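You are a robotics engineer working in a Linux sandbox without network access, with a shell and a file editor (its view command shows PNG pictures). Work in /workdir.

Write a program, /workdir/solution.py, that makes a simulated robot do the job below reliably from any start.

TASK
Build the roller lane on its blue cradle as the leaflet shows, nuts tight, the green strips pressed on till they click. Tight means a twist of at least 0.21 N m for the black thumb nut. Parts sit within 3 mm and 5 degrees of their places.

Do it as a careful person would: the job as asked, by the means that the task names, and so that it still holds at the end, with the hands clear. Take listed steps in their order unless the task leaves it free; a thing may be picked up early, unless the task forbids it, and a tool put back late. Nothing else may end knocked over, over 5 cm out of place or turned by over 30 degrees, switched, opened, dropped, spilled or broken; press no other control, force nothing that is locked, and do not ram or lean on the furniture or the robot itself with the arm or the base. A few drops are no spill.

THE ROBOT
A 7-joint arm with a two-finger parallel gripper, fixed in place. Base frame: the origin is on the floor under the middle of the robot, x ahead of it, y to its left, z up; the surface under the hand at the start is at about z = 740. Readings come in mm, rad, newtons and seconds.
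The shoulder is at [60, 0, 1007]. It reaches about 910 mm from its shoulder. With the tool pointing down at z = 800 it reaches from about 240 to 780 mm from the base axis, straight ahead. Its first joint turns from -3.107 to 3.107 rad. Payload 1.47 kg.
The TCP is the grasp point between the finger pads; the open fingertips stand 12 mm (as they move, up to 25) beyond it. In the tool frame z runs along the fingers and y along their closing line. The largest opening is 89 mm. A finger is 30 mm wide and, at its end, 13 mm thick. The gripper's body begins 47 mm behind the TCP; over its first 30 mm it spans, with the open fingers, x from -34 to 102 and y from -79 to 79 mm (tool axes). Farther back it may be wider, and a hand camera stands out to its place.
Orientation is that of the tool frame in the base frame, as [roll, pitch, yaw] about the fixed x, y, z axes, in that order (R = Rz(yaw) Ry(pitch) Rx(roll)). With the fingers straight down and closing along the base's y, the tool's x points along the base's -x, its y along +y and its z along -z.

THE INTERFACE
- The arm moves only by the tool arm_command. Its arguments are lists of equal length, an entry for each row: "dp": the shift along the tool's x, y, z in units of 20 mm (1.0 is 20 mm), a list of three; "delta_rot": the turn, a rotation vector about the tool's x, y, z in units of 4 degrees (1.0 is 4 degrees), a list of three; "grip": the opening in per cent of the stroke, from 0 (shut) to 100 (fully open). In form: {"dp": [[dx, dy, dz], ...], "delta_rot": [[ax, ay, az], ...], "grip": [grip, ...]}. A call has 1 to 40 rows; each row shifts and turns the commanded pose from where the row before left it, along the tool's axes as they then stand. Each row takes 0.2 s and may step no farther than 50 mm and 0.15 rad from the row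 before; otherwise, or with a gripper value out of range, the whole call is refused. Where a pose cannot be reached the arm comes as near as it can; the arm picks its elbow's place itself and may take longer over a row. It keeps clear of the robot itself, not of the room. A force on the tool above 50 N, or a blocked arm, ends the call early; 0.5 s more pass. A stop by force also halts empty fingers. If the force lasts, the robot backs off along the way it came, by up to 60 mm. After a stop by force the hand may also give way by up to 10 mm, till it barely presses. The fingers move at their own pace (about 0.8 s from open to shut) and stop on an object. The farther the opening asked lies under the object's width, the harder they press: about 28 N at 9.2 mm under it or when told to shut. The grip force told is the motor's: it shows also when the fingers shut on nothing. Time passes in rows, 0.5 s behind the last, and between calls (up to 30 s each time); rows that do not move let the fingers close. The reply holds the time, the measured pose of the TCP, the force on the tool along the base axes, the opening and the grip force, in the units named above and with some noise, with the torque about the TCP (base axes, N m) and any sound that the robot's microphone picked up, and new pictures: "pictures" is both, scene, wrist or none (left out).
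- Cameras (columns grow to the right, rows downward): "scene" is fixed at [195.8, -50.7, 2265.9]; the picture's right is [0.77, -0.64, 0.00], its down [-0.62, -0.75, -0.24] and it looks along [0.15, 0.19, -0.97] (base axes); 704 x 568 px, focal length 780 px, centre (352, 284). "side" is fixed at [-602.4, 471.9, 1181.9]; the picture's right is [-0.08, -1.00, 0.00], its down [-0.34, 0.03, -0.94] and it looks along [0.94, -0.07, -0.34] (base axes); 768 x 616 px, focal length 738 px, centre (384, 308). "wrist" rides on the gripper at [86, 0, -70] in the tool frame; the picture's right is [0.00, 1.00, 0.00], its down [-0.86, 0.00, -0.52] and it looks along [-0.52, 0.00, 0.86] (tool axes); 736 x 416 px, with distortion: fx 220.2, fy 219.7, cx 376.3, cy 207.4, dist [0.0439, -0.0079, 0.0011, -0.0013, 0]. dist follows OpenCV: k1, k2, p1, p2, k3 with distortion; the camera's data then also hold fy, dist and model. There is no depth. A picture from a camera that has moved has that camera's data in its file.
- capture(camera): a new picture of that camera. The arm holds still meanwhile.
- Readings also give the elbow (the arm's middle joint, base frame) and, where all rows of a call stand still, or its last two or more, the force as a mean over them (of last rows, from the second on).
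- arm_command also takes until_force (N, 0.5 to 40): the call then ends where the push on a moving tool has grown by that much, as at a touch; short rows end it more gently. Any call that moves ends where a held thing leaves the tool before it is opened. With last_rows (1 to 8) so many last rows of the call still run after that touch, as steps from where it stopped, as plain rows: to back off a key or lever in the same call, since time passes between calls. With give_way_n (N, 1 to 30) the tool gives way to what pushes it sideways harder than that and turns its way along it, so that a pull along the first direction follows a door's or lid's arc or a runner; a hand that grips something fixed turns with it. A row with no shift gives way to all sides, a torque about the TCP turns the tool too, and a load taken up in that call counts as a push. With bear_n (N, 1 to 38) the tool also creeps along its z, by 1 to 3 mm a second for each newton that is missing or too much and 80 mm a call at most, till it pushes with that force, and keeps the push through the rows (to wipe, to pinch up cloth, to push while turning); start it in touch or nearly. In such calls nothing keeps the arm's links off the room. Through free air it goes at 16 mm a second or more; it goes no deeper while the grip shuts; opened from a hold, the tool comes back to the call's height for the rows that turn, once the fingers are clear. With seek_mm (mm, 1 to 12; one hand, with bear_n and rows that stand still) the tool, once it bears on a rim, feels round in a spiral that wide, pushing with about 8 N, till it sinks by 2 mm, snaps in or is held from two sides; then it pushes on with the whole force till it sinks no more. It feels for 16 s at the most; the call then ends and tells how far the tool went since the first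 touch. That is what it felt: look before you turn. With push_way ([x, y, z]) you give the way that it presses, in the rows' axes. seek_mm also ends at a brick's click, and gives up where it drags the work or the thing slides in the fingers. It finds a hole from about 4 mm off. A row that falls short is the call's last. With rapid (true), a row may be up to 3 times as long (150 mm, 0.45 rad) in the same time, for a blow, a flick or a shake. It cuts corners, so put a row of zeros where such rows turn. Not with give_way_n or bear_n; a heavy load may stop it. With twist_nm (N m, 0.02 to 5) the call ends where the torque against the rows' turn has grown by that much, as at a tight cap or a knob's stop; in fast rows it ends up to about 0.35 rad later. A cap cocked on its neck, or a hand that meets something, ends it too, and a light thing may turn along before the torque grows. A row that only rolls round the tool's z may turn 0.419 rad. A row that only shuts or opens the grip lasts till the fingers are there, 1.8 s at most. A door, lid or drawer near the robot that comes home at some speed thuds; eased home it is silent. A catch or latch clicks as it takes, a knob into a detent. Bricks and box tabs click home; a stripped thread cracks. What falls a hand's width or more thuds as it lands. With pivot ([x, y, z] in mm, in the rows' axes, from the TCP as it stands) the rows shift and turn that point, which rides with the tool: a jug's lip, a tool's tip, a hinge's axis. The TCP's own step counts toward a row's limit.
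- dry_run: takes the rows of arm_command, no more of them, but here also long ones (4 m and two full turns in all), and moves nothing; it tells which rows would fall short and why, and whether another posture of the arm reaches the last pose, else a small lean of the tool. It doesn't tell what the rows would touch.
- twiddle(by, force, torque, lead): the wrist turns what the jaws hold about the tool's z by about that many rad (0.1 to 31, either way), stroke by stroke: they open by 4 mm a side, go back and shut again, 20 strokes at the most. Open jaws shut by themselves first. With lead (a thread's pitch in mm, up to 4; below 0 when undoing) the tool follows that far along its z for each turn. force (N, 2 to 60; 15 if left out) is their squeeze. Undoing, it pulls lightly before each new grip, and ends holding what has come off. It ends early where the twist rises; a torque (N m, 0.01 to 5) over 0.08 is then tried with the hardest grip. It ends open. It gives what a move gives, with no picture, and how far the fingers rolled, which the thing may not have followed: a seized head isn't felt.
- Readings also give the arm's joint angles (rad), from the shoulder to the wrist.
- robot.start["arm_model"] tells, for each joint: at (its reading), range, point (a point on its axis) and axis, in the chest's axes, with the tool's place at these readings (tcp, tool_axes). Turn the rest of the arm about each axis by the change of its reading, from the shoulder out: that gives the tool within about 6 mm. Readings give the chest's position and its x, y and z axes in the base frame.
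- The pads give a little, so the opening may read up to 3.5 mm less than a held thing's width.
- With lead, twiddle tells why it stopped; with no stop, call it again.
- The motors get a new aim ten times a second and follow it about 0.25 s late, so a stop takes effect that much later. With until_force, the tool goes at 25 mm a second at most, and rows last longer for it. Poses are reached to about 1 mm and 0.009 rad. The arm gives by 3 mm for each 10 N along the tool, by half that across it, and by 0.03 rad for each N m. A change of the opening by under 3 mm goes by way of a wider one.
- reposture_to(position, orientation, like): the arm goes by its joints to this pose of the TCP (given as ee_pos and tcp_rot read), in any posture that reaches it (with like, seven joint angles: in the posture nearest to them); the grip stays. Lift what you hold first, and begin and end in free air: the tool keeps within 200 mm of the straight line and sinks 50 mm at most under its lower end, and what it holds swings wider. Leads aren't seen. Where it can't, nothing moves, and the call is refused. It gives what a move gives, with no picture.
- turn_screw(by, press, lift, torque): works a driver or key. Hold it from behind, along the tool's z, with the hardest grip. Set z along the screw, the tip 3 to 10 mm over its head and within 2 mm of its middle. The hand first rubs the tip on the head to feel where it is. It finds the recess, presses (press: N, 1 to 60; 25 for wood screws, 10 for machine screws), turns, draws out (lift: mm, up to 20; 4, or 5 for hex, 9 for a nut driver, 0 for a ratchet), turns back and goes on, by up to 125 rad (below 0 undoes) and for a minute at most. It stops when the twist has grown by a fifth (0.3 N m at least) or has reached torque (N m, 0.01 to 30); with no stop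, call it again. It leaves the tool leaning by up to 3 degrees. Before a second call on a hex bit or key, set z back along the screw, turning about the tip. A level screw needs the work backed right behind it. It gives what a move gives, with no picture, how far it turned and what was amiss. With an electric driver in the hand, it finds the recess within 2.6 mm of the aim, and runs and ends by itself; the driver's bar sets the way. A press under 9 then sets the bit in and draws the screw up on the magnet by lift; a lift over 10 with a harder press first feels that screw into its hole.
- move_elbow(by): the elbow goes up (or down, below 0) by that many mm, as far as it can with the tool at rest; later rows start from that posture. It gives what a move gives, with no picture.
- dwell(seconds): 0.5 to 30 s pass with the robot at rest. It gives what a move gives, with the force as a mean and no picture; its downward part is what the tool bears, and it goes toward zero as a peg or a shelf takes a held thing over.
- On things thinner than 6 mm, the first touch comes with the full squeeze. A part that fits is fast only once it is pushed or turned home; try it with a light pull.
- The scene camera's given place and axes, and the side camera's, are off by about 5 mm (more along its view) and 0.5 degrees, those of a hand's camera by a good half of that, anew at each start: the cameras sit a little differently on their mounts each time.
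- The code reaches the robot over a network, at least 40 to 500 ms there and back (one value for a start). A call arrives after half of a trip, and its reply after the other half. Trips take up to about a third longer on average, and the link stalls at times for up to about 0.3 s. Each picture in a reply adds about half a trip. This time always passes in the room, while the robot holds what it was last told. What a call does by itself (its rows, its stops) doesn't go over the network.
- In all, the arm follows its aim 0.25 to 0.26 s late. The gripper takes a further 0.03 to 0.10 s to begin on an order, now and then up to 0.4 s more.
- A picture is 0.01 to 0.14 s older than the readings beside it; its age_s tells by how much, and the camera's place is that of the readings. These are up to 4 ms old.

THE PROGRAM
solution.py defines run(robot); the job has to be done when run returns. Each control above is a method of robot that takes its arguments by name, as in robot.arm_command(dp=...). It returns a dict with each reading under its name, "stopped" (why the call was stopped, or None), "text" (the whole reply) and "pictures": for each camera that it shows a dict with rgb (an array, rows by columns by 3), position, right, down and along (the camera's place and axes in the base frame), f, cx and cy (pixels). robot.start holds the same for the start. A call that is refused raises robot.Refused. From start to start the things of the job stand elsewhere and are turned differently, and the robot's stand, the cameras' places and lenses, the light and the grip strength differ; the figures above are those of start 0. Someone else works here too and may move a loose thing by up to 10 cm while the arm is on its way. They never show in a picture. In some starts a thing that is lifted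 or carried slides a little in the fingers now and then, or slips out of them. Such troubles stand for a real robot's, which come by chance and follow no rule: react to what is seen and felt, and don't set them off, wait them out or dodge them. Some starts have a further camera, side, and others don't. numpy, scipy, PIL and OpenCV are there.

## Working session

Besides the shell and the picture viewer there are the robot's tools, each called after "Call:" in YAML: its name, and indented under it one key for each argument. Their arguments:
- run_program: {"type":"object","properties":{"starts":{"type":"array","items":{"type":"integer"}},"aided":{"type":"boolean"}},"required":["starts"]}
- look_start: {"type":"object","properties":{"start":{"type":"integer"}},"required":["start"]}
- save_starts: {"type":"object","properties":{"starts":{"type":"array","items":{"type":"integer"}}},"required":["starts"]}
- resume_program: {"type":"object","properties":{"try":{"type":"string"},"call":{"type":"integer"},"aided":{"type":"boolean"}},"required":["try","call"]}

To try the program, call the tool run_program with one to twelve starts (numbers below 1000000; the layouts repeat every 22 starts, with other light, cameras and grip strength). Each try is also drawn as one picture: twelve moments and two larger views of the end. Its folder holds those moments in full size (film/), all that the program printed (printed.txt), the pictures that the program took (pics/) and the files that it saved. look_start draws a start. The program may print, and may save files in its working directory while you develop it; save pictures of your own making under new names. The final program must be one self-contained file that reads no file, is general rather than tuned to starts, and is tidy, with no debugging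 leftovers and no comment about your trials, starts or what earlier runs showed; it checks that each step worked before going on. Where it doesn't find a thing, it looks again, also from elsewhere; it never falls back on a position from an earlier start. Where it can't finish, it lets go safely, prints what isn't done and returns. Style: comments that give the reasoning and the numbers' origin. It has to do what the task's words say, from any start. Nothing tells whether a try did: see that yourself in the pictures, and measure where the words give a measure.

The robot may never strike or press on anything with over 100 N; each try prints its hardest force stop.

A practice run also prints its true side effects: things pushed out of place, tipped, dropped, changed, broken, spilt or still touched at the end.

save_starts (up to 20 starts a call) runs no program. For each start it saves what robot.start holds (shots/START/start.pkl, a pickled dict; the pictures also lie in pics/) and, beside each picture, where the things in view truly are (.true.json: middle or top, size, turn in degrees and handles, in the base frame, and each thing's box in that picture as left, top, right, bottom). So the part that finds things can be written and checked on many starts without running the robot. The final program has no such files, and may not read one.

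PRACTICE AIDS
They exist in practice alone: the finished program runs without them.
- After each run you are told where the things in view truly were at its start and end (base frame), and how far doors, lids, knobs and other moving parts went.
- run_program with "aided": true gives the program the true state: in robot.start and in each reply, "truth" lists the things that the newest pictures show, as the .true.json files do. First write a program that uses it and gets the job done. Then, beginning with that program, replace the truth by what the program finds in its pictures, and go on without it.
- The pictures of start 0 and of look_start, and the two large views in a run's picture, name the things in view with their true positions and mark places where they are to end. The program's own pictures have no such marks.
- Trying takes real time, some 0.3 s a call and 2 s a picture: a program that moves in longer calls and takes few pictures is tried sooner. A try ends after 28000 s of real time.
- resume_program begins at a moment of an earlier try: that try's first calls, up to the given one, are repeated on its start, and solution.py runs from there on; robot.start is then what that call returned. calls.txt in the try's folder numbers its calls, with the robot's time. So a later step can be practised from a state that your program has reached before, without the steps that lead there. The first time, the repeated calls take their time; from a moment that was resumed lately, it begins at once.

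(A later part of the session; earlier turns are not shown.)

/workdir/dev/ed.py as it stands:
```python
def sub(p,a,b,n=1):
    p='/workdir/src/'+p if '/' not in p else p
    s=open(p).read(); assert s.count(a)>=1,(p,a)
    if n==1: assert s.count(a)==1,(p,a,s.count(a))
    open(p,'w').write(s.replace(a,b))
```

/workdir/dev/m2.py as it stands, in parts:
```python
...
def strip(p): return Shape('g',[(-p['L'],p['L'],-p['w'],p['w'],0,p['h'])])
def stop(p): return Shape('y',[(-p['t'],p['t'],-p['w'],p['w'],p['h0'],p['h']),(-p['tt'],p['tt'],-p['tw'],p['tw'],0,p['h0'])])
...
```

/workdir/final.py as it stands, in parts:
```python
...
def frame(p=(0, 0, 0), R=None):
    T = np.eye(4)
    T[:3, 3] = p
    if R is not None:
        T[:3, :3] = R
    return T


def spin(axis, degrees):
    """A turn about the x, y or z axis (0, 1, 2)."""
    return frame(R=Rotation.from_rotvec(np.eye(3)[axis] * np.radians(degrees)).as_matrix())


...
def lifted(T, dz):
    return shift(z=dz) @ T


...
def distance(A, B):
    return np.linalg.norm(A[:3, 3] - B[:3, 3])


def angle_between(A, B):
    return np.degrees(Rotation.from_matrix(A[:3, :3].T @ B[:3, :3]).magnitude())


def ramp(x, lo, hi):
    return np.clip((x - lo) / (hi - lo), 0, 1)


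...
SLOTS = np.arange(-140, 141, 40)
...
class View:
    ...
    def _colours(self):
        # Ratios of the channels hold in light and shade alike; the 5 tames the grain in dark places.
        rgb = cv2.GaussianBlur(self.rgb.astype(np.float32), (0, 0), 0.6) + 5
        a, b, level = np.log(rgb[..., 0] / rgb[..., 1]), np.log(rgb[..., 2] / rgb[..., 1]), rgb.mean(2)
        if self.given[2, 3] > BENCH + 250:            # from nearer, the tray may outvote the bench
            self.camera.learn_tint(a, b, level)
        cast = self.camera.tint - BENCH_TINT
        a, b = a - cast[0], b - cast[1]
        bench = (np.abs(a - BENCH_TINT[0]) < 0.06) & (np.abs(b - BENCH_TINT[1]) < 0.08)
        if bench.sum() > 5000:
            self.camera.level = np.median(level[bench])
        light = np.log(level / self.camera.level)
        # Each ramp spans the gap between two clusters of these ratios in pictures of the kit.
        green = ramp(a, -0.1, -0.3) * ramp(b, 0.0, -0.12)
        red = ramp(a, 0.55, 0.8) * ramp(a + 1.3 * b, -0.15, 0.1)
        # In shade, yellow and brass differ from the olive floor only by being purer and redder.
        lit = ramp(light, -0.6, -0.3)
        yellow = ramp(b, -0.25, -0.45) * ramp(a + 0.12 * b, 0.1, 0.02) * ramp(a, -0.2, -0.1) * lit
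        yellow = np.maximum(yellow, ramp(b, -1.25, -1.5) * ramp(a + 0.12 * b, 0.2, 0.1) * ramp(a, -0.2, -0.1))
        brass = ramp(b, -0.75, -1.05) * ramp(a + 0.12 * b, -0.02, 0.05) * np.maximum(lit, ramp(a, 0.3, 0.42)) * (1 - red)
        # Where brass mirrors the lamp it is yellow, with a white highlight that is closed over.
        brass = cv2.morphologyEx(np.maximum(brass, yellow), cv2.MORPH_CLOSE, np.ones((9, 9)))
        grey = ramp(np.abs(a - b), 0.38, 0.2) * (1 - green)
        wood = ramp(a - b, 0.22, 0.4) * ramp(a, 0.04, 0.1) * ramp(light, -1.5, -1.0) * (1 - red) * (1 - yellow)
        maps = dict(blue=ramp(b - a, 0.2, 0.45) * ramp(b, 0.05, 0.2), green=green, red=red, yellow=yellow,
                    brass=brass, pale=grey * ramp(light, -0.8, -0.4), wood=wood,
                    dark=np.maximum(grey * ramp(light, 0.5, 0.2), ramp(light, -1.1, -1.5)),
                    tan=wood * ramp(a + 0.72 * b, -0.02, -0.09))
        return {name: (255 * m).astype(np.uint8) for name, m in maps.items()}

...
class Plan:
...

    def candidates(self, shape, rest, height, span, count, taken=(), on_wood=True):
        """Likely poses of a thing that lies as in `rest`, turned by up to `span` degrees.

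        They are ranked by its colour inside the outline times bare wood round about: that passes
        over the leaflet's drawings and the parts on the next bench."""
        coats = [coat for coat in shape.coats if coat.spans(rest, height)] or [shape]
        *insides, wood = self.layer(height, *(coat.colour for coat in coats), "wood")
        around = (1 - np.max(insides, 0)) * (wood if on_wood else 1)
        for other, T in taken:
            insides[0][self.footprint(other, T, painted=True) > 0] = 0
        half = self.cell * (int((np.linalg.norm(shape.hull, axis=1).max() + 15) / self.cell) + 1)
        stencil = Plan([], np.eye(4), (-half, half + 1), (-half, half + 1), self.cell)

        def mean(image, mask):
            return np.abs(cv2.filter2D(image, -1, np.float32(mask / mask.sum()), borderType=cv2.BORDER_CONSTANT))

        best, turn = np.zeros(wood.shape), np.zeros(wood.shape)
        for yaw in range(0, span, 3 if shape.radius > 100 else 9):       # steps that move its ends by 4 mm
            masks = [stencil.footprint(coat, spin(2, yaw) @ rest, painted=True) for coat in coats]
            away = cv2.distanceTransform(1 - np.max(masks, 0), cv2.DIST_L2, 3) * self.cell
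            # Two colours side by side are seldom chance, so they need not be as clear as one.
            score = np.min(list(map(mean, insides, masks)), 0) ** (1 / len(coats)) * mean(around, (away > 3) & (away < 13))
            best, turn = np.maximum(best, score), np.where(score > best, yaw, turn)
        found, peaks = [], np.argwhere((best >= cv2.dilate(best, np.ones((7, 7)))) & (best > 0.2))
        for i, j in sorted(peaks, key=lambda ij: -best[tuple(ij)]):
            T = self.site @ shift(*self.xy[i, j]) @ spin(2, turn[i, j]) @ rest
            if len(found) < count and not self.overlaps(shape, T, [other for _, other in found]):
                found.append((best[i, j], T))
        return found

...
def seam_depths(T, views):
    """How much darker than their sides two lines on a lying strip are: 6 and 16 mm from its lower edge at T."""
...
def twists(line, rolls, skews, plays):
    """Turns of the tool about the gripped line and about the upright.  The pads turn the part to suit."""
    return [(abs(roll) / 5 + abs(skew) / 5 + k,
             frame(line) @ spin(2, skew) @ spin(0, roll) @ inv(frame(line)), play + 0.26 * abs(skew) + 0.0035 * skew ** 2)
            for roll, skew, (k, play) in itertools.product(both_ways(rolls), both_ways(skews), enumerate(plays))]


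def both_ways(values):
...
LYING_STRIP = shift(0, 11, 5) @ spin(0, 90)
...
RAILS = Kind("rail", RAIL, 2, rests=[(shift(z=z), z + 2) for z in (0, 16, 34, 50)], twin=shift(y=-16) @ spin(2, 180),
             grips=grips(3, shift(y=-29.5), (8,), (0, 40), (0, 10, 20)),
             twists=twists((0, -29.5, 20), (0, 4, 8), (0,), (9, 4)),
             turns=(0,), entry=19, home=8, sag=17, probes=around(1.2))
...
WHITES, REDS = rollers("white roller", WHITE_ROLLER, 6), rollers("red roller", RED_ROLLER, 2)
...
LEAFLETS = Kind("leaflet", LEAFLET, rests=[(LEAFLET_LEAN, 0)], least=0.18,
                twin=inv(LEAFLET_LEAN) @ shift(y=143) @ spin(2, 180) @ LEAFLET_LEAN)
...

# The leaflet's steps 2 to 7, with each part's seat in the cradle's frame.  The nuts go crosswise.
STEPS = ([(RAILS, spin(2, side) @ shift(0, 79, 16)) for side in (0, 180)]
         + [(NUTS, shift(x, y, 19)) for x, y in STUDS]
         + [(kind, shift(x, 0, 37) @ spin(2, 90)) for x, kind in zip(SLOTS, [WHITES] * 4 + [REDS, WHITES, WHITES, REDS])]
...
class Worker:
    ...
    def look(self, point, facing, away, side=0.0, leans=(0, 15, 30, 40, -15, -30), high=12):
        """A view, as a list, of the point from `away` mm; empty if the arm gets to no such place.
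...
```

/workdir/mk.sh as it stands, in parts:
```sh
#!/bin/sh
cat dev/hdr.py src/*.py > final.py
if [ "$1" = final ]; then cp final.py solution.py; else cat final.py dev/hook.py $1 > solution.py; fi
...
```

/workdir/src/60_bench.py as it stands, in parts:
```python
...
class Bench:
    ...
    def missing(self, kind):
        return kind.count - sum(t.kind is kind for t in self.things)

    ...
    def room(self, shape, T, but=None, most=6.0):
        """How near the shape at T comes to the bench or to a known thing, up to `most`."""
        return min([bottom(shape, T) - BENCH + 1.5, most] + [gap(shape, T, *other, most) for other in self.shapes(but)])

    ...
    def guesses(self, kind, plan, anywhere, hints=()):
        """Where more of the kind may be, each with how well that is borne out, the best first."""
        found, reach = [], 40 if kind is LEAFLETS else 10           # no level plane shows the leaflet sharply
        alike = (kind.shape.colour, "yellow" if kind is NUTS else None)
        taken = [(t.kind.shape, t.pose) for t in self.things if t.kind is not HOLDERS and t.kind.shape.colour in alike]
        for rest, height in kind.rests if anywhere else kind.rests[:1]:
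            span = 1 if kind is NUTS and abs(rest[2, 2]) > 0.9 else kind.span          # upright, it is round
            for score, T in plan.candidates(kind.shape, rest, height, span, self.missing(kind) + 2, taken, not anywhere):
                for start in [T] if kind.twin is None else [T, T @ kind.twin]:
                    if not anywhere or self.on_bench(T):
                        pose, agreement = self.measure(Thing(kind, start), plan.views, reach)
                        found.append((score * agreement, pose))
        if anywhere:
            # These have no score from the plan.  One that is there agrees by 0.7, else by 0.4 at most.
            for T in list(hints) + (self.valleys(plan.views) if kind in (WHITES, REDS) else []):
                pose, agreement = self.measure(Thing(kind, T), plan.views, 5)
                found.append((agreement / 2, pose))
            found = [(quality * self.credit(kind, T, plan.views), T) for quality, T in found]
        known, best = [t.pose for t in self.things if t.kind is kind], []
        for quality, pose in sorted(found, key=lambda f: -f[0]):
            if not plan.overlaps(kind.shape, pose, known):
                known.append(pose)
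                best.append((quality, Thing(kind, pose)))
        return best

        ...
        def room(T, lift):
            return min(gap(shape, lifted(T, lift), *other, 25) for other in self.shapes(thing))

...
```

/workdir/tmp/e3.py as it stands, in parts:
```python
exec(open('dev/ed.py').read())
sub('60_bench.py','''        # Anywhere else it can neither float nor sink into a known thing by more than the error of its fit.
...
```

```bash
cd /workdir && awk 'length>120{print FILENAME":"FNR": "length": "$0}' src/*.py; sed -n 1,60p runs/023_start220/printed.txt; ls runs/023_start220; ls dev | head -80
```

```text
src/30_sight.py:76: 121:         brass = ramp(b, -0.75, -1.05) * ramp(a + 0.12 * b, -0.02, 0.05) * np.maximum(lit, ramp(a, 0.3, 0.42)) * (1 - red)
src/30_sight.py:160: 123:             score = np.min(list(map(mean, insides, masks)), 0) ** (1 / len(coats)) * mean(around, (away > 3) & (away < 13))
src/30_sight.py:298: 122:     """T moved lengthwise, by up to 120 mm, till the shape covers most of its colour.  Its long edges cannot tell that."""
src/50_kinds.py:43: 122:              frame(line) @ spin(2, skew) @ spin(0, roll) @ inv(frame(line)), play + 0.26 * abs(skew) + 0.0035 * skew ** 2)
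src/50_kinds.py:114: 121:          + [(kind, shift(x, 0, 37) @ spin(2, 90)) for x, kind in zip(SLOTS, [WHITES] * 4 + [REDS, WHITES, WHITES, REDS])]
src/60_bench.py:84: 123:             if distance(level, T) < 2.5 and angle_between(level, T) < min(7, 400 / shape.radius):     # or 7 mm at its ends
src/60_bench.py:121: 121:             for score, T in plan.candidates(kind.shape, rest, height, span, self.missing(kind) + 2, taken, not anywhere):
src/70_hand.py:98: 127:             views = self.look(point, facing, away, leans=(36, 28, 20), high=24) or self.look(point, facing, away, leans=(-22,))
src/70_hand.py:257: 124:             cost += 2 * max(3.5 - spare, 0) + max(lies - bench.room(kind.shape, lifted(thing.pose @ twist, 2), thing, 0), 0)
src/80_build.py:149: 123:         strip.pose = T @ (inv(LYING_STRIP) @ spin(2, 180) @ LYING_STRIP if np.argmax(seam_depths(T, views)) else np.eye(4))
200 Part 2 (rail): a move ended early (stopped in row 3: the held thing left the tool; the commanded pos
806 Part 6 (thumb nut): a move ended early (stopped in row 11: the held thing left the tool; the command
1069 Part 8 (white roller): a move ended early (stopped in row 11: the held thing left the tool; the comm
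1383 Part 13 (white roller): the white roller had to be laid down and taken anew.
1649 The lane is built.
cal.pkl
calls.txt
film
film.png
log.txt
meta.pkl
moves.txt
pics
printed.txt
solution.py
state_130.pkl
state_164.pkl
state_234.pkl
state_27.pkl
state_304.pkl
state_376.pkl
state_417.pkl
state_493.pkl
state_527.pkl
state_567.pkl
state_597.pkl
state_633.pkl
state_667.pkl
state_698.pkl
state_733.pkl
state_776.pkl
state_813.pkl
state_843.pkl
state_887.pkl
state_90.pkl
state_924.pkl
arm1.py
base0.py
chaos.py
col.py
ed.py
hdr.py
hm.py
hook.py
kin0.py
lib.py
m1.py
m2.py
m3.py
meas.py
model0.py
n1.py
n10.py
n11.py
n12.py
n13.py
n14.py
n15.py
n16.py
n17.py
n18.py
n19.py
n2.py
n20.py
n21.py
n22.py
n23.py
n24.py
n3.py
n30.py
n31.py
n32.py
n33.py
n34.py
n35.py
n36.py
n4.py
n40.py
n41.py
n42.py
n43.py
n44.py
n48.py
n5.py
n6.py
n7.py
n8.py
n9.py
ortho.py
p1.py
p2.py
p3.py
p4.py
reach.py
scen.py
t2.py
t3.py
t4.py
v1.py
v2.py
v3.py
v4.py
v5.py
v6.py
x1.py
x2.py
x3.py
x4.py
x5.py
```

View /workdir/start0/pics/000_side.png

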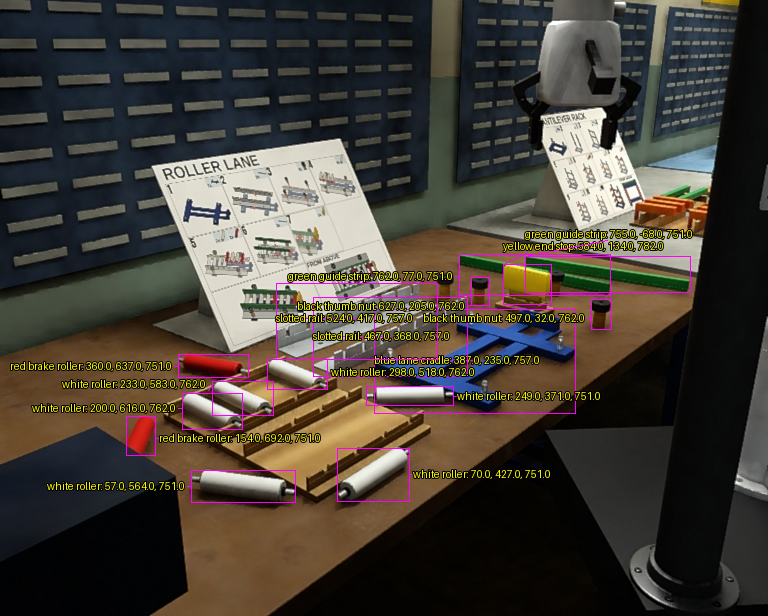

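```bash
cd /workdir && cat > tmp/e4.py <<'EOF'
exec(open('dev/ed.py').read())
sub('30_sight.py','''        brass = ramp(b, -0.75, -1.05) * ramp(a + 0.12 * b, -0.02, 0.05) * np.maximum(lit, ramp(a, 0.3, 0.42)) * (1 - red)
''','''        brass = ramp(b, -0.75, -1.05) * ramp(a + 0.12 * b, -0.02, 0.05) * np.maximum(lit, ramp(a, 0.3, 0.42))
''')
sub('30_sight.py','np.maximum(brass, yellow), cv2','np.maximum(brass * (1 - red), yellow), cv2')
sub('30_sight.py','''            score = np.min(list(map(mean, insides, masks)), 0) ** (1 / len(coats)) * mean(around, (away > 3) & (away < 13))
''','''            inside = np.min(list(map(mean, insides, masks)), 0) ** (1 / len(coats))
            score = inside * mean(around, (away > 3) & (away < 13))
''')
sub('30_sight.py','''    """T moved lengthwise, by up to 120 mm, till the shape covers most of its colour.  Its long edges cannot tell that."""''',
'''    """T moved lengthwise, by up to 120 mm, till the shape covers most of its colour; long edges cannot tell that."""''')
sub('50_kinds.py','''    """Turns of the tool about the gripped line and about the upright.  The pads turn the part to suit."""
    return [(abs(roll) / 5 + abs(skew) / 5 + k,
             frame(line) @ spin(2, skew) @ spin(0, roll) @ inv(frame(line)), play + 0.26 * abs(skew) + 0.0035 * skew ** 2)
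''','''    """Turns of the tool about the gripped line and about the upright.  The pads turn the part to suit.

    Askew, the 30 mm wide pads need 0.26 mm more play for each degree, and the part shows them a wider face."""
    return [(abs(roll) / 5 + abs(skew) / 5 + k, frame(line) @ spin(2, skew) @ spin(0, roll) @ inv(frame(line)),
             play + 0.26 * abs(skew) + 0.0035 * skew ** 2)
''')
sub('50_kinds.py','''STEPS = ([(RAILS''','''ROLLER_ROW = [WHITES] * 4 + [REDS, WHITES, WHITES, REDS]           # from the open end to the stop
STEPS = ([(RAILS''')
sub('50_kinds.py','zip(SLOTS, [WHITES] * 4 + [REDS, WHITES, WHITES, REDS])','zip(SLOTS, ROLLER_ROW)')
sub('50_kinds.py','''# The leaflet's steps 2 to 7, with each part's seat in the cradle's frame.  The nuts go crosswise.
ROLLER_ROW = [WHITES] * 4 + [REDS, WHITES, WHITES, REDS]           # from the open end to the stop
''','''ROLLER_ROW = [WHITES] * 4 + [REDS, WHITES, WHITES, REDS]           # on the leaflet, from the open end to the stop
# The leaflet's steps 2 to 7, with each part's seat in the cradle's frame.  The nuts go crosswise.
''')
sub('60_bench.py','''            if distance(level, T) < 2.5 and angle_between(level, T) < min(7, 400 / shape.radius):     # or 7 mm at its ends
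''','''            # It may seem tipped by 7 degrees, and a long thing by 7 mm at its ends.
            if distance(level, T) < 2.5 and angle_between(level, T) < min(7, 400 / shape.radius):
''')
sub('60_bench.py','''        found, reach = [], 40 if kind is LEAFLETS else 10           # no level plane shows the leaflet sharply
''','''        found, count = [], self.missing(kind) + 2
        reach = 40 if kind is LEAFLETS else 10                      # no level plane shows the leaflet sharply
''')
sub('60_bench.py','span, self.missing(kind) + 2, taken','span, count, taken')
sub('70_hand.py','''            views = self.look(point, facing, away, leans=(36, 28, 20), high=24) or self.look(point, facing, away, leans=(-22,))
''','''            views = self.look(point, facing, away, leans=(36, 28, 20), high=24) \\
                or self.look(point, facing, away, leans=(-22,))
''')
sub('70_hand.py','''            cost += 2 * max(3.5 - spare, 0) + max(lies - bench.room(kind.shape, lifted(thing.pose @ twist, 2), thing, 0), 0)
''','''            turned = bench.room(kind.shape, lifted(thing.pose @ twist, 2), thing, 0)
            cost += 2 * max(3.5 - spare, 0) + max(lies - turned, 0)
''')
sub('80_build.py','''        strip.pose = T @ (inv(LYING_STRIP) @ spin(2, 180) @ LYING_STRIP if np.argmax(seam_depths(T, views)) else np.eye(4))
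''','''        strip.pose = T @ inv(LYING_STRIP) @ spin(2, 180 * np.argmax(seam_depths(T, views))) @ LYING_STRIP
''')
s=open('dev/hdr.py').read()
doc='''"""Builds the roller lane on its cradle as the leaflet shows: rails, thumb nuts, rollers, guide strips, end stop.

Every thing is modelled as a few boxes and cylinders.  It is found by its colour in views of the hand camera, and
then measured by fitting the model's edges to views from several sides.  Each part is measured anew just before it
is taken, lowered into its seat by feel, and looked at there before the next one is fetched.  A try that fails
raises Trouble: the hand is emptied, whatever has moved or fallen is sought again, and the step starts afresh.
"""
'''
if not s.startswith('"""'): open('dev/hdr.py','w').write(doc+s)
EOF
python3 tmp/e4.py && ./mk.sh && awk 'length>120{print FILENAME":"FNR": "length": "$0}' final.py; cp -r src bak/src_i
```

```text
(no output)
```

Call:
run_program:
  starts: [246,247,248,249,250,251,252,253,254,255]

```text
start 246: the program ran to its end; ended at 1712 s after 1079 calls; force stops 0; side effects: none; picture: runs/030_start246/film.png
truly, at the start (base frame, mm): blue lane cradle middle [390.0, 193.0, 757.0], turned -90.0 degrees; slotted rail middle [538.0, 195.0, 757.0], turned -95.0 degrees; slotted rail middle [634.0, 202.0, 757.0], turned -94.0 degrees; white roller middle [410.0, 503.0, 760.0], turned 78.0 degrees; white roller middle [383.0, 594.0, 762.0], turned 0.0 degrees; white roller middle [287.0, 532.0, 751.0], turned -97.0 degrees; white roller middle [651.0, 537.0, 751.0], turned -143.0 degrees; red brake roller middle [490.0, 678.0, 751.0], turned -79.0 degrees; white roller middle [388.0, 395.0, 751.0], turned -155.0 degrees; white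 roller middle [332.0, 665.0, 751.0], turned -168.0 degrees; red brake roller middle [603.0, 656.0, 751.0], turned 110.0 degrees; yellow end stop middle [516.0, -97.0, 782.0], turned -114.0 degrees; green guide strip middle [487.0, -244.0, 751.0], turned 11.0 degrees; green guide strip middle [472.0, -177.0, 751.0], turned -1.0 degrees; black thumb nut middle [350.0, -22.0, 762.0], turned -83.0 degrees; black thumb nut middle [436.0, 0.0, 762.0], turned -76.0 degrees
truly, at the end (base frame, mm): blue lane cradle middle [389.0, 194.0, 757.0], turned -89.0 degrees; slotted rail middle [460.0, 232.0, 773.0], turned -89.0 degrees; slotted rail middle [318.0, 231.0, 773.0], turned 91.0 degrees; white roller middle [389.0, 131.0, 777.0], turned 0.0 degrees; white roller middle [389.0, 171.0, 777.0], turned 0.0 degrees; white roller middle [387.0, 372.0, 777.0], turned -180.0 degrees; white roller middle [389.0, 252.0, 777.0], turned -180.0 degrees; red brake roller middle [389.0, 212.0, 777.0], turned -180.0 degrees; white roller middle [388.0, 292.0, 777.0], turned -179.0 degrees; white roller middle [387.0, 332.0, 777.0], turned -179.0 degrees; red brake roller middle [391.0, 91.0, 777.0], turned 0.0 degrees; yellow end stop middle [391.0, 53.0, 781.0], turned -89.0 degrees; green guide strip middle [439.0, 232.0, 795.0], turned 91.0 degrees; green guide strip middle [340.0, 231.0, 795.0], turned 91.0 degrees; black thumb nut middle [468.0, 132.0, 781.0], turned -97.0 degrees; black thumb nut middle [308.0, 330.0, 781.0], turned -3.0 degrees
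107 Part 1 was not under the hand.
1099 Part 12 was not where it had been.
1216 Part 13 had to be laid down and taken anew.
1318 Part 14 had to be laid down and taken anew.
1414 Part 15 row 3: the held thing left the tool; the commanded p
1497 Part 15 was not under the hand.
1608 Part 16 was not under the hand.
1712 The lane is built.

start 247: the program ran to its end; ended at 2163 s after 1352 calls; force stops 0; side effects: none; picture: runs/030_start247/film.png
truly, at the start (base frame, mm): blue lane cradle middle [340.0, -107.0, 757.0], turned -90.0 degrees; slotted rail middle [498.0, -76.0, 757.0], turned -88.0 degrees; slotted rail middle [601.0, -93.0, 757.0], turned -88.0 degrees; white roller middle [247.0, 322.0, 751.0], turned 53.0 degrees; white roller middle [350.0, 349.0, 756.0], turned -98.0 degrees; white roller middle [477.0, 156.0, 762.0], turned 0.0 degrees; white roller middle [583.0, 195.0, 751.0], turned -114.0 degrees; red brake roller middle [246.0, 171.0, 751.0], turned -94.0 degrees; white roller middle [333.0, 156.0, 762.0], turned 0.0 degrees; white roller middle [498.0, 335.0, 757.0], turned 114.0 degrees; red brake roller middle [459.0, 119.0, 751.0], turned 1.0 degrees; yellow end stop middle [574.0, -341.0, 782.0], turned -100.0 degrees; green guide strip middle [492.0, -425.0, 751.0], turned -174.0 degrees; green guide strip middle [375.0, -479.0, 751.0], turned 3.0 degrees; black thumb nut middle [511.0, -530.0, 762.0], turned -32.0 degrees; black thumb nut middle [348.0, -311.0, 762.0], turned -95.0 degrees
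truly, at the end (base frame, mm): blue lane cradle middle [340.0, -105.0, 757.0], turned -90.0 degrees; slotted rail middle [412.0, -68.0, 773.0], turned -90.0 degrees; slotted rail middle [270.0, -68.0, 773.0], turned 90.0 degrees; white roller middle [341.0, -48.0, 777.0], turned 0.0 degrees; white roller middle [341.0, -128.0, 777.0], turned -180.0 degrees; white roller middle [341.0, 32.0, 777.0], turned 0.0 degrees; white roller middle [341.0, -8.0, 777.0], turned -180.0 degrees; red brake roller middle [340.0, -208.0, 777.0], turned -180.0 degrees; white roller middle [341.0, 72.0, 777.0], turned 0.0 degrees; white roller middle [341.0, -168.0, 777.0], turned 0.0 degrees; red brake roller middle [341.0, -88.0, 777.0], turned 0.0 degrees; yellow end stop middle [339.0, -246.0, 781.0], turned -91.0 degrees; green guide strip middle [390.0, -68.0, 795.0], turned 90.0 degrees; green guide strip middle [291.0, -68.0, 795.0], turned -90.0 degrees; black thumb nut middle [420.0, 32.0, 781.0], turned -26.0 degrees; black thumb nut middle [418.0, -168.0, 781.0], turned -114.0 degrees
118 Part 1 the hand met something on its way down.
149 Part 1 the hand met something on its way down.
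181 Part 1 the hand met something on its way down.
238 Part 1 the hand met something on its way down.
274 Part 1 the hand met something on its way down.
331 Part 1 the hand met something on its way down.
364 Part 1 the hand met something on its way down.
396 Part 1 the hand met something on its way down.
428 Part 1 the hand met something on its way down.
464 Part 1 the hand met something on its way down.
502 Part 1 the hand met something on its way down.
1262 Part 7 is not in the fingers.
1502 Part 10 the hand met something on its way down.
1531 Part 10 the hand met something on its way down.
1564 Part 10 the hand met something on its way down.
1632 Part 10 was not under the hand.
1887 Part 14 had to be laid down and taken anew.
2031 Part 16 is not in the fingers.
2163 The lane is built.

start 248: the program ran to its end; ended at 1493 s after 804 calls; force stops 0; side effects: none; picture: runs/030_start248/film.png
truly, at the start (base frame, mm): blue lane cradle middle [387.0, 306.0, 757.0], turned -45.0 degrees; slotted rail middle [461.0, 442.0, 757.0], turned -42.0 degrees; slotted rail middle [426.0, 610.0, 757.0], turned 136.0 degrees; white roller middle [100.0, 394.0, 751.0], turned 132.0 degrees; white roller middle [75.0, 552.0, 762.0], turned 43.0 degrees; white roller middle [275.0, 549.0, 762.0], turned 43.0 degrees; white roller middle [212.0, 616.0, 762.0], turned 43.0 degrees; red brake roller middle [107.0, 518.0, 762.0], turned 43.0 degrees; white roller middle [48.0, 622.0, 751.0], turned 6.0 degrees; white roller middle [154.0, 774.0, 751.0], turned 3.0 degrees; red brake roller middle [244.0, 582.0, 762.0], turned 43.0 degrees; yellow end stop middle [573.0, 190.0, 782.0], turned -51.0 degrees; green guide strip middle [659.0, 137.0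, 751.0], turned 49.0 degrees; green guide strip middle [698.0, 106.0, 751.0], turned 47.0 degrees; black thumb nut middle [661.0, 314.0, 762.0], turned 71.0 degrees; black thumb nut middle [764.0, -2.0, 762.0], turned -56.0 degrees
truly, at the end (base frame, mm): blue lane cradle middle [386.0, 305.0, 757.0], turned -45.0 degrees; slotted rail middle [411.0, 381.0, 773.0], turned -45.0 degrees; slotted rail middle [310.0, 280.0, 773.0], turned 135.0 degrees; white roller middle [403.0, 289.0, 777.0], turned 45.0 degrees; white roller middle [318.0, 372.0, 777.0], turned 45.0 degrees; white roller middle [261.0, 429.0, 777.0], turned 45.0 degrees; white roller middle [290.0, 401.0, 777.0], turned 45.0 degrees; red brake roller middle [460.0, 232.0, 777.0], turned 45.0 degrees; white roller middle [346.0, 344.0, 777.0], turned 45.0 degrees; white roller middle [431.0, 260.0, 777.0], turned 45.0 degrees; red brake roller middle [375.0, 316.0, 777.0], turned 45.0 degrees; yellow end stop middle [486.0, 205.0, 781.0], turned -45.0 degrees; green guide strip middle [395.0, 366.0, 795.0], turned 135.0 degrees; green guide strip middle [325.0, 296.0, 795.0], turned 135.0 degrees; black thumb nut middle [487.0, 316.0, 781.0], turned 52.0 degrees; black thumb nut middle [345.0, 457.0, 781.0], turned -43.0 degrees
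1202 Part 13 had to be laid down and taken anew.
1493 The lane is built.

start 249: the program ran to its end; ended at 1314 s after 763 calls; force stops 0; side effects: none; picture: runs/030_start249/film.png
truly, at the start (base frame, mm): blue lane cradle middle [440.0, 43.0, 757.0], turned -90.0 degrees; slotted rail middle [582.0, 76.0, 757.0], turned -89.0 degrees; slotted rail middle [663.0, 127.0, 757.0], turned -85.0 degrees; white roller middle [402.0, 329.0, 762.0], turned 0.0 degrees; white roller middle [401.0, 421.0, 762.0], turned 0.0 degrees; white roller middle [680.0, 428.0, 751.0], turned 80.0 degrees; white roller middle [545.0, 376.0, 762.0], turned 0.0 degrees; red brake roller middle [401.0, 375.0, 762.0], turned 0.0 degrees; white roller middle [455.0, 506.0, 751.0], turned 12.0 degrees; white roller middle [550.0, 485.0, 756.0], turned 99.0 degrees; red brake roller middle [546.0, 330.0, 762.0], turned 0.0 degrees; yellow end stop middle [574.0, -187.0, 782.0], turned -57.0 degrees; green guide strip middle [531.0, -257.0, 751.0], turned -1.0 degrees; green guide strip middle [535.0, -372.0, 751.0], turned -29.0 degrees; black thumb nut middle [682.0, -186.0, 762.0], turned 84.0 degrees; black thumb nut middle [379.0, -198.0, 762.0], turned 22.0 degrees
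truly, at the end (base frame, mm): blue lane cradle middle [437.0, 41.0, 757.0], turned -90.0 degrees; slotted rail middle [508.0, 78.0, 773.0], turned -90.0 degrees; slotted rail middle [366.0, 78.0, 773.0], turned 90.0 degrees; white roller middle [437.0, 218.0, 777.0], turned 0.0 degrees; white roller middle [438.0, 138.0, 777.0], turned 0.0 degrees; white roller middle [437.0, -22.0, 777.0], turned 0.0 degrees; white roller middle [437.0, 178.0, 777.0], turned 0.0 degrees; red brake roller middle [437.0, -62.0, 777.0], turned 0.0 degrees; white roller middle [437.0, 18.0, 777.0], turned 0.0 degrees; white roller middle [437.0, 98.0, 777.0], turned 0.0 degrees; red brake roller middle [438.0, 58.0, 777.0], turned 0.0 degrees; yellow end stop middle [438.0, -101.0, 781.0], turned -90.0 degrees; green guide strip middle [388.0, 78.0, 795.0], turned 90.0 degrees; green guide strip middle [486.0, 78.0, 795.0], turned 90.0 degrees; black thumb nut middle [517.0, 178.0, 781.0], turned 92.0 degrees; black thumb nut middle [359.0, 178.0, 781.0], turned 34.0 degrees
1314 The lane is built.

start 250: the program ran to its end; ended at 1290 s after 794 calls; force stops 0; side effects: none; picture: runs/030_start250/film.png
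truly, at the start (base frame, mm): blue lane cradle middle [390.0, -157.0, 757.0], turned -90.0 degrees; slotted rail middle [539.0, -133.0, 757.0], turned -93.0 degrees; slotted rail middle [619.0, -126.0, 757.0], turned -88.0 degrees; white roller middle [380.0, 43.0, 751.0], turned -160.0 degrees; white roller middle [395.0, 300.0, 751.0], turned 5.0 degrees; white roller middle [580.0, 323.0, 751.0], turned 170.0 degrees; white roller middle [637.0, 215.0, 751.0], turned -83.0 degrees; red brake roller middle [383.0, 198.0, 762.0], turned 0.0 degrees; white roller middle [383.0, 106.0, 762.0], turned 0.0 degrees; white roller middle [527.0, 244.0, 762.0], turned 0.0 degrees; red brake roller middle [527.0, 152.0, 762.0], turned 0.0 degrees; yellow end stop middle [600.0, -352.0, 782.0], turned -94.0 degrees; green guide strip middle [468.0, -485.0, 751.0], turned 4.0 degrees; green guide strip middle [439.0, -552.0, 751.0], turned 3.0 degrees; black thumb nut middle [499.0, -351.0, 762.0], turned 102.0 degrees; black thumb nut middle [326.0, -385.0, 762.0], turned -25.0 degrees
truly, at the end (base frame, mm): blue lane cradle middle [389.0, -157.0, 757.0], turned -90.0 degrees; slotted rail middle [460.0, -120.0, 773.0], turned -90.0 degrees; slotted rail middle [318.0, -121.0, 773.0], turned 90.0 degrees; white roller middle [388.0, -180.0, 777.0], turned -180.0 degrees; white roller middle [389.0, -221.0, 777.0], turned 0.0 degrees; white roller middle [389.0, -100.0, 777.0], turned -180.0 degrees; white roller middle [389.0, -60.0, 777.0], turned -180.0 degrees; red brake roller middle [389.0, -261.0, 777.0], turned 0.0 degrees; white roller middle [390.0, 20.0, 777.0], turned 0.0 degrees; white roller middle [388.0, -20.0, 777.0], turned 0.0 degrees; red brake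 roller middle [388.0, -140.0, 777.0], turned 0.0 degrees; yellow end stop middle [389.0, -298.0, 781.0], turned -90.0 degrees; green guide strip middle [439.0, -120.0, 795.0], turned -90.0 degrees; green guide strip middle [339.0, -121.0, 795.0], turned -90.0 degrees; black thumb nut middle [468.0, -220.0, 781.0], turned 52.0 degrees; black thumb nut middle [310.0, -220.0, 781.0], turned -43.0 degrees
1290 The lane is built.

start 251: the program ran to its end; ended at 1967 s after 1059 calls; force stops 0; side effects: none; picture: runs/030_start251/film.png
truly, at the start (base frame, mm): blue lane cradle middle [352.0, 341.0, 757.0], turned -45.0 degrees; slotted rail middle [426.0, 483.0, 757.0], turned -48.0 degrees; slotted rail middle [491.0, 544.0, 757.0], turned -52.0 degrees; white roller middle [128.0, 555.0, 762.0], turned 45.0 degrees; white roller middle [124.0, 799.0, 751.0], turned -100.0 degrees; white roller middle [234.0, 526.0, 751.0], turned 45.0 degrees; white roller middle [279.0, 740.0, 751.0], turned 148.0 degrees; red brake roller middle [96.0, 588.0, 762.0], turned 45.0 degrees; white roller middle [75.0, 475.0, 751.0], turned -47.0 degrees; white roller middle [70.0, 767.0, 751.0], turned 136.0 degrees; red brake roller middle [230.0, 657.0, 762.0], turned 45.0 degrees; yellow end stop middle [633.0, 285.0, 782.0], turned -32.0 degrees; green guide strip middle [619.0, 169.0, 751.0], turned 47.0 degrees; green guide strip middle [661.0, 115.0, 751.0], turned 37.0 degrees; black thumb nut middle [697.0, 339.0, 762.0], turned 25.0 degrees; black thumb nut middle [484.0, 110.0, 762.0], turned -113.0 degrees
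truly, at the end (base frame, mm): blue lane cradle middle [350.0, 341.0, 757.0], turned -45.0 degrees; slotted rail middle [375.0, 418.0, 773.0], turned -45.0 degrees; slotted rail middle [274.0, 318.0, 773.0], turned 135.0 degrees; white roller middle [225.0, 467.0, 777.0], turned 45.0 degrees; white roller middle [283.0, 411.0, 777.0], turned -135.0 degrees; white roller middle [253.0, 439.0, 777.0], turned 44.0 degrees; white roller middle [394.0, 297.0, 777.0], turned 45.0 degrees; red brake roller middle [422.0, 268.0, 777.0], turned 44.0 degrees; white roller middle [310.0, 382.0, 777.0], turned -136.0 degrees; white roller middle [367.0, 326.0, 777.0], turned 44.0 degrees; red brake roller middle [338.0, 354.0, 777.0], turned 44.0 degrees; yellow end stop middle [450.0, 241.0, 781.0], turned -45.0 degrees; green guide strip middle [360.0, 403.0, 795.0], turned 135.0 degrees; green guide strip middle [289.0, 333.0, 795.0], turned 135.0 degrees; black thumb nut middle [310.0, 494.0, 781.0], turned -69.0 degrees; black thumb nut middle [338.0, 241.0, 781.0], turned -130.0 degrees
125 Part 1 was not under the hand.
216 Part 1 row 2: the held thing left the tool; the commanded po
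895 Part 6 row 2: the held thing left the tool; the commanded po
1041 Part 6 had to be laid down and taken anew.
1613 Part 13 had to be laid down and taken anew.
1840 Part 16 was not under the hand.
1967 The lane is built.

start 252: the program ran to its end; ended at 1893 s after 1000 calls; force stops 0; side effects: none; picture: runs/030_start252/film.png
truly, at the start (base frame, mm): blue lane cradle middle [340.0, 43.0, 757.0], turned -90.0 degrees; slotted rail middle [494.0, 89.0, 757.0], turned -91.0 degrees; slotted rail middle [569.0, 80.0, 757.0], turned -90.0 degrees; white roller middle [333.0, 352.0, 762.0], turned 0.0 degrees; white roller middle [457.0, 405.0, 760.0], turned -100.0 degrees; white roller middle [477.0, 306.0, 762.0], turned 0.0 degrees; white roller middle [241.0, 287.0, 751.0], turned -76.0 degrees; red brake roller middle [333.0, 398.0, 762.0], turned 0.0 degrees; white roller middle [324.0, 537.0, 751.0], turned 146.0 degrees; white roller middle [467.0, 542.0, 751.0], turned 123.0 degrees; red brake roller middle [396.0, 243.0, 751.0], turned -158.0 degrees; yellow end stop middle [521.0, -144.0, 782.0], turned -114.0 degrees; green guide strip middle [409.0, -452.0, 751.0], turned -15.0 degrees; green guide strip middle [574.0, -265.0, 751.0], turned -178.0 degrees; black thumb nut middle [252.0, -233.0, 762.0], turned 162.0 degrees; black thumb nut middle [367.0, -331.0, 762.0], turned 39.0 degrees
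truly, at the end (base frame, mm): blue lane cradle middle [338.0, 42.0, 757.0], turned -90.0 degrees; slotted rail middle [409.0, 79.0, 773.0], turned -90.0 degrees; slotted rail middle [268.0, 78.0, 773.0], turned 90.0 degrees; white roller middle [339.0, 218.0, 777.0], turned 0.0 degrees; white roller middle [339.0, -21.0, 777.0], turned -180.0 degrees; white roller middle [339.0, 179.0, 777.0], turned 0.0 degrees; white roller middle [339.0, 99.0, 777.0], turned -180.0 degrees; red brake roller middle [338.0, 59.0, 777.0], turned 1.0 degrees; white roller middle [339.0, 138.0, 777.0], turned 0.0 degrees; white roller middle [339.0, 18.0, 777.0], turned 0.0 degrees; red brake roller middle [339.0, -62.0, 777.0], turned -180.0 degrees; yellow end stop middle [338.0, -99.0, 781.0], turned -90.0 degrees; green guide strip middle [289.0, 78.0, 795.0], turned 90.0 degrees; green guide strip middle [388.0, 79.0, 795.0], turned -90.0 degrees; black thumb nut middle [417.0, -21.0, 781.0], turned 170.0 degrees; black thumb nut middle [259.0, -21.0, 781.0], turned 82.0 degrees
359 Part 3 was not under the hand.
544 Part 4 the hand met something on its way down.
993 Part 6 had to be laid down and taken anew.
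1246 Part 8 row 1: the held thing left the tool; the commanded po
1892 The lane is built.

start 253: the program ran to its end; ended at 1640 s after 993 calls; force stops 0; side effects: none; picture: runs/030_start253/film.png
truly, at the start (base frame, mm): blue lane cradle middle [387.0, 235.0, 757.0], turned -45.0 degrees; slotted rail middle [474.0, 373.0, 757.0], turned -44.0 degrees; slotted rail middle [536.0, 409.0, 757.0], turned -44.0 degrees; white roller middle [163.0, 449.0, 762.0], turned 45.0 degrees; white roller middle [98.0, 514.0, 762.0], turned 45.0 degrees; white roller middle [255.0, 564.0, 760.0], turned -33.0 degrees; white roller middle [151.0, 575.0, 760.0], turned 135.0 degrees; red brake roller middle [373.0, 622.0, 751.0], turned -46.0 degrees; white roller middle [252.0, 355.0, 751.0], turned 68.0 degrees; white roller middle [197.0, 683.0, 751.0], turned 38.0 degrees; red brake roller middle [27.0, 535.0, 751.0], turned 32.0 degrees; yellow end stop middle [696.0, 216.0, 782.0], turned -49.0 degrees; green guide strip middle [776.0, 138.0, 751.0], turned 48.0 degrees; green guide strip middle [719.0, -47.0, 751.0], turned -116.0 degrees; black thumb nut middle [526.0, 84.0, 762.0], turned -155.0 degrees; black thumb nut middle [637.0, 139.0, 762.0], turned 135.0 degrees
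truly, at the end (base frame, mm): blue lane cradle middle [386.0, 232.0, 757.0], turned -46.0 degrees; slotted rail middle [412.0, 308.0, 773.0], turned -46.0 degrees; slotted rail middle [308.0, 210.0, 773.0], turned 134.0 degrees; white roller middle [264.0, 360.0, 777.0], turned 44.0 degrees; white roller middle [319.0, 302.0, 777.0], turned 44.0 degrees; white roller middle [290.0, 331.0, 777.0], turned -137.0 degrees; white roller middle [402.0, 216.0, 777.0], turned 44.0 degrees; red brake roller middle [374.0, 244.0, 777.0], turned -137.0 degrees; white roller middle [346.0, 274.0, 777.0], turned 43.0 degrees; white roller middle [430.0, 187.0, 777.0], turned 44.0 degrees; red brake roller middle [457.0, 158.0, 777.0], turned 44.0 degrees; yellow end stop middle [484.0, 130.0, 781.0], turned -46.0 degrees; green guide strip middle [396.0, 293.0, 795.0], turned -46.0 degrees; green guide strip middle [324.0, 224.0, 795.0], turned 134.0 degrees; black thumb nut middle [234.0, 276.0, 781.0], turned -173.0 degrees; black thumb nut middle [349.0, 385.0, 781.0], turned 118.0 degrees
258 Part 2 was not under the hand.
537 Part 4 the hand met something on its way down.
564 Part 4 is held fast.
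1216 Part 12 had to be laid down and taken anew.
1324 Part 13 had to be laid down and taken anew.
1533 Part 16 was not under the hand.
1640 The lane is built.

start 254: the program ran to its end; ended at 1824 s after 913 calls; force stops 0; side effects: none; picture: runs/030_start254/film.png
truly, at the start (base frame, mm): blue lane cradle middle [422.0, 271.0, 757.0], turned -45.0 degrees; slotted rail middle [489.0, 399.0, 757.0], turned -44.0 degrees; slotted rail middle [564.0, 467.0, 757.0], turned 140.0 degrees; white roller middle [199.0, 484.0, 762.0], turned 45.0 degrees; white roller middle [47.0, 531.0, 751.0], turned -142.0 degrees; white roller middle [217.0, 694.0, 751.0], turned -145.0 degrees; white roller middle [300.0, 583.0, 760.0], turned -46.0 degrees; red brake roller middle [166.0, 517.0, 762.0], turned 45.0 degrees; white roller middle [258.0, 426.0, 758.0], turned -60.0 degrees; white roller middle [360.0, 698.0, 751.0], turned -18.0 degrees; red brake roller middle [112.0, 610.0, 756.0], turned -38.0 degrees; yellow end stop middle [733.0, 241.0, 782.0], turned -25.0 degrees; green guide strip middle [776.0, -32.0, 751.0], turned -129.0 degrees; green guide strip middle [695.0, 38.0, 751.0], turned 46.0 degrees; black thumb nut middle [638.0, 246.0, 762.0], turned 51.0 degrees; black thumb nut middle [567.0, 61.0, 762.0], turned 81.0 degrees
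truly, at the end (base frame, mm): blue lane cradle middle [420.0, 270.0, 757.0], turned -44.0 degrees; slotted rail middle [444.0, 347.0, 773.0], turned -44.0 degrees; slotted rail middle [345.0, 246.0, 773.0], turned 136.0 degrees; white roller middle [294.0, 394.0, 777.0], turned 45.0 degrees; white roller middle [380.0, 310.0, 777.0], turned -135.0 degrees; white roller middle [465.0, 226.0, 777.0], turned -135.0 degrees; white roller middle [323.0, 366.0, 777.0], turned -135.0 degrees; red brake roller middle [409.0, 283.0, 777.0], turned 46.0 degrees; white roller middle [351.0, 338.0, 777.0], turned -135.0 degrees; white roller middle [437.0, 254.0, 777.0], turned 45.0 degrees; red brake roller middle [494.0, 199.0, 777.0], turned -135.0 degrees; yellow end stop middle [521.0, 171.0, 781.0], turned -44.0 degrees; green guide strip middle [360.0, 261.0, 795.0], turned 136.0 degrees; green guide strip middle [429.0, 332.0, 795.0], turned -44.0 degrees; black thumb nut middle [520.0, 282.0, 781.0], turned 33.0 degrees; black thumb nut middle [410.0, 169.0, 781.0], turned 34.0 degrees
756 Part 6 was not under the hand.
1324 Part 12 had to be laid down and taken anew.
1459 Part 13 had to be laid down and taken anew.
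1824 The lane is built.

start 255: the program ran to its end; ended at 1377 s after 838 calls; force stops 0; side effects: none; picture: runs/030_start255/film.png
truly, at the start (base frame, mm): blue lane cradle middle [390.0, -57.0, 757.0], turned -90.0 degrees; slotted rail middle [555.0, -74.0, 757.0], turned -89.0 degrees; slotted rail middle [628.0, -51.0, 757.0], turned 88.0 degrees; white roller middle [385.0, 355.0, 760.0], turned 55.0 degrees; white roller middle [284.0, 269.0, 751.0], turned -71.0 degrees; white roller middle [527.0, 206.0, 762.0], turned 0.0 degrees; white roller middle [527.0, 298.0, 762.0], turned 0.0 degrees; red brake roller middle [521.0, 420.0, 751.0], turned -23.0 degrees; white roller middle [333.0, 135.0, 751.0], turned 10.0 degrees; white roller middle [527.0, 344.0, 762.0], turned 0.0 degrees; red brake roller middle [527.0, 252.0, 762.0], turned 0.0 degrees; yellow end stop middle [522.0, -293.0, 782.0], turned -87.0 degrees; green guide strip middle [534.0, -348.0, 751.0], turned 0.0 degrees; green guide strip middle [429.0, -415.0, 751.0], turned 2.0 degrees; black thumb nut middle [366.0, -267.0, 762.0], turned -2.0 degrees; black thumb nut middle [433.0, -252.0, 762.0], turned 168.0 degrees
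truly, at the end (base frame, mm): blue lane cradle middle [388.0, -58.0, 757.0], turned -90.0 degrees; slotted rail middle [458.0, -20.0, 773.0], turned -90.0 degrees; slotted rail middle [316.0, -22.0, 773.0], turned 90.0 degrees; white roller middle [387.0, -1.0, 777.0], turned 0.0 degrees; white roller middle [387.0, 79.0, 777.0], turned -179.0 degrees; white roller middle [386.0, 119.0, 777.0], turned 0.0 degrees; white roller middle [386.0, 39.0, 777.0], turned 0.0 degrees; red brake roller middle [388.0, -162.0, 777.0], turned 1.0 degrees; white roller middle [388.0, -121.0, 777.0], turned 1.0 degrees; white roller middle [387.0, -81.0, 777.0], turned 0.0 degrees; red brake roller middle [388.0, -41.0, 777.0], turned 0.0 degrees; yellow end stop middle [388.0, -199.0, 781.0], turned -90.0 degrees; green guide strip middle [436.0, -21.0, 795.0], turned -90.0 degrees; green guide strip middle [337.0, -22.0, 795.0], turned -90.0 degrees; black thumb nut middle [308.0, 79.0, 781.0], turned 9.0 degrees; black thumb nut middle [467.0, -121.0, 781.0], turned 122.0 degrees
109 Part 1 was not under the hand.
1377 The lane is built.
```

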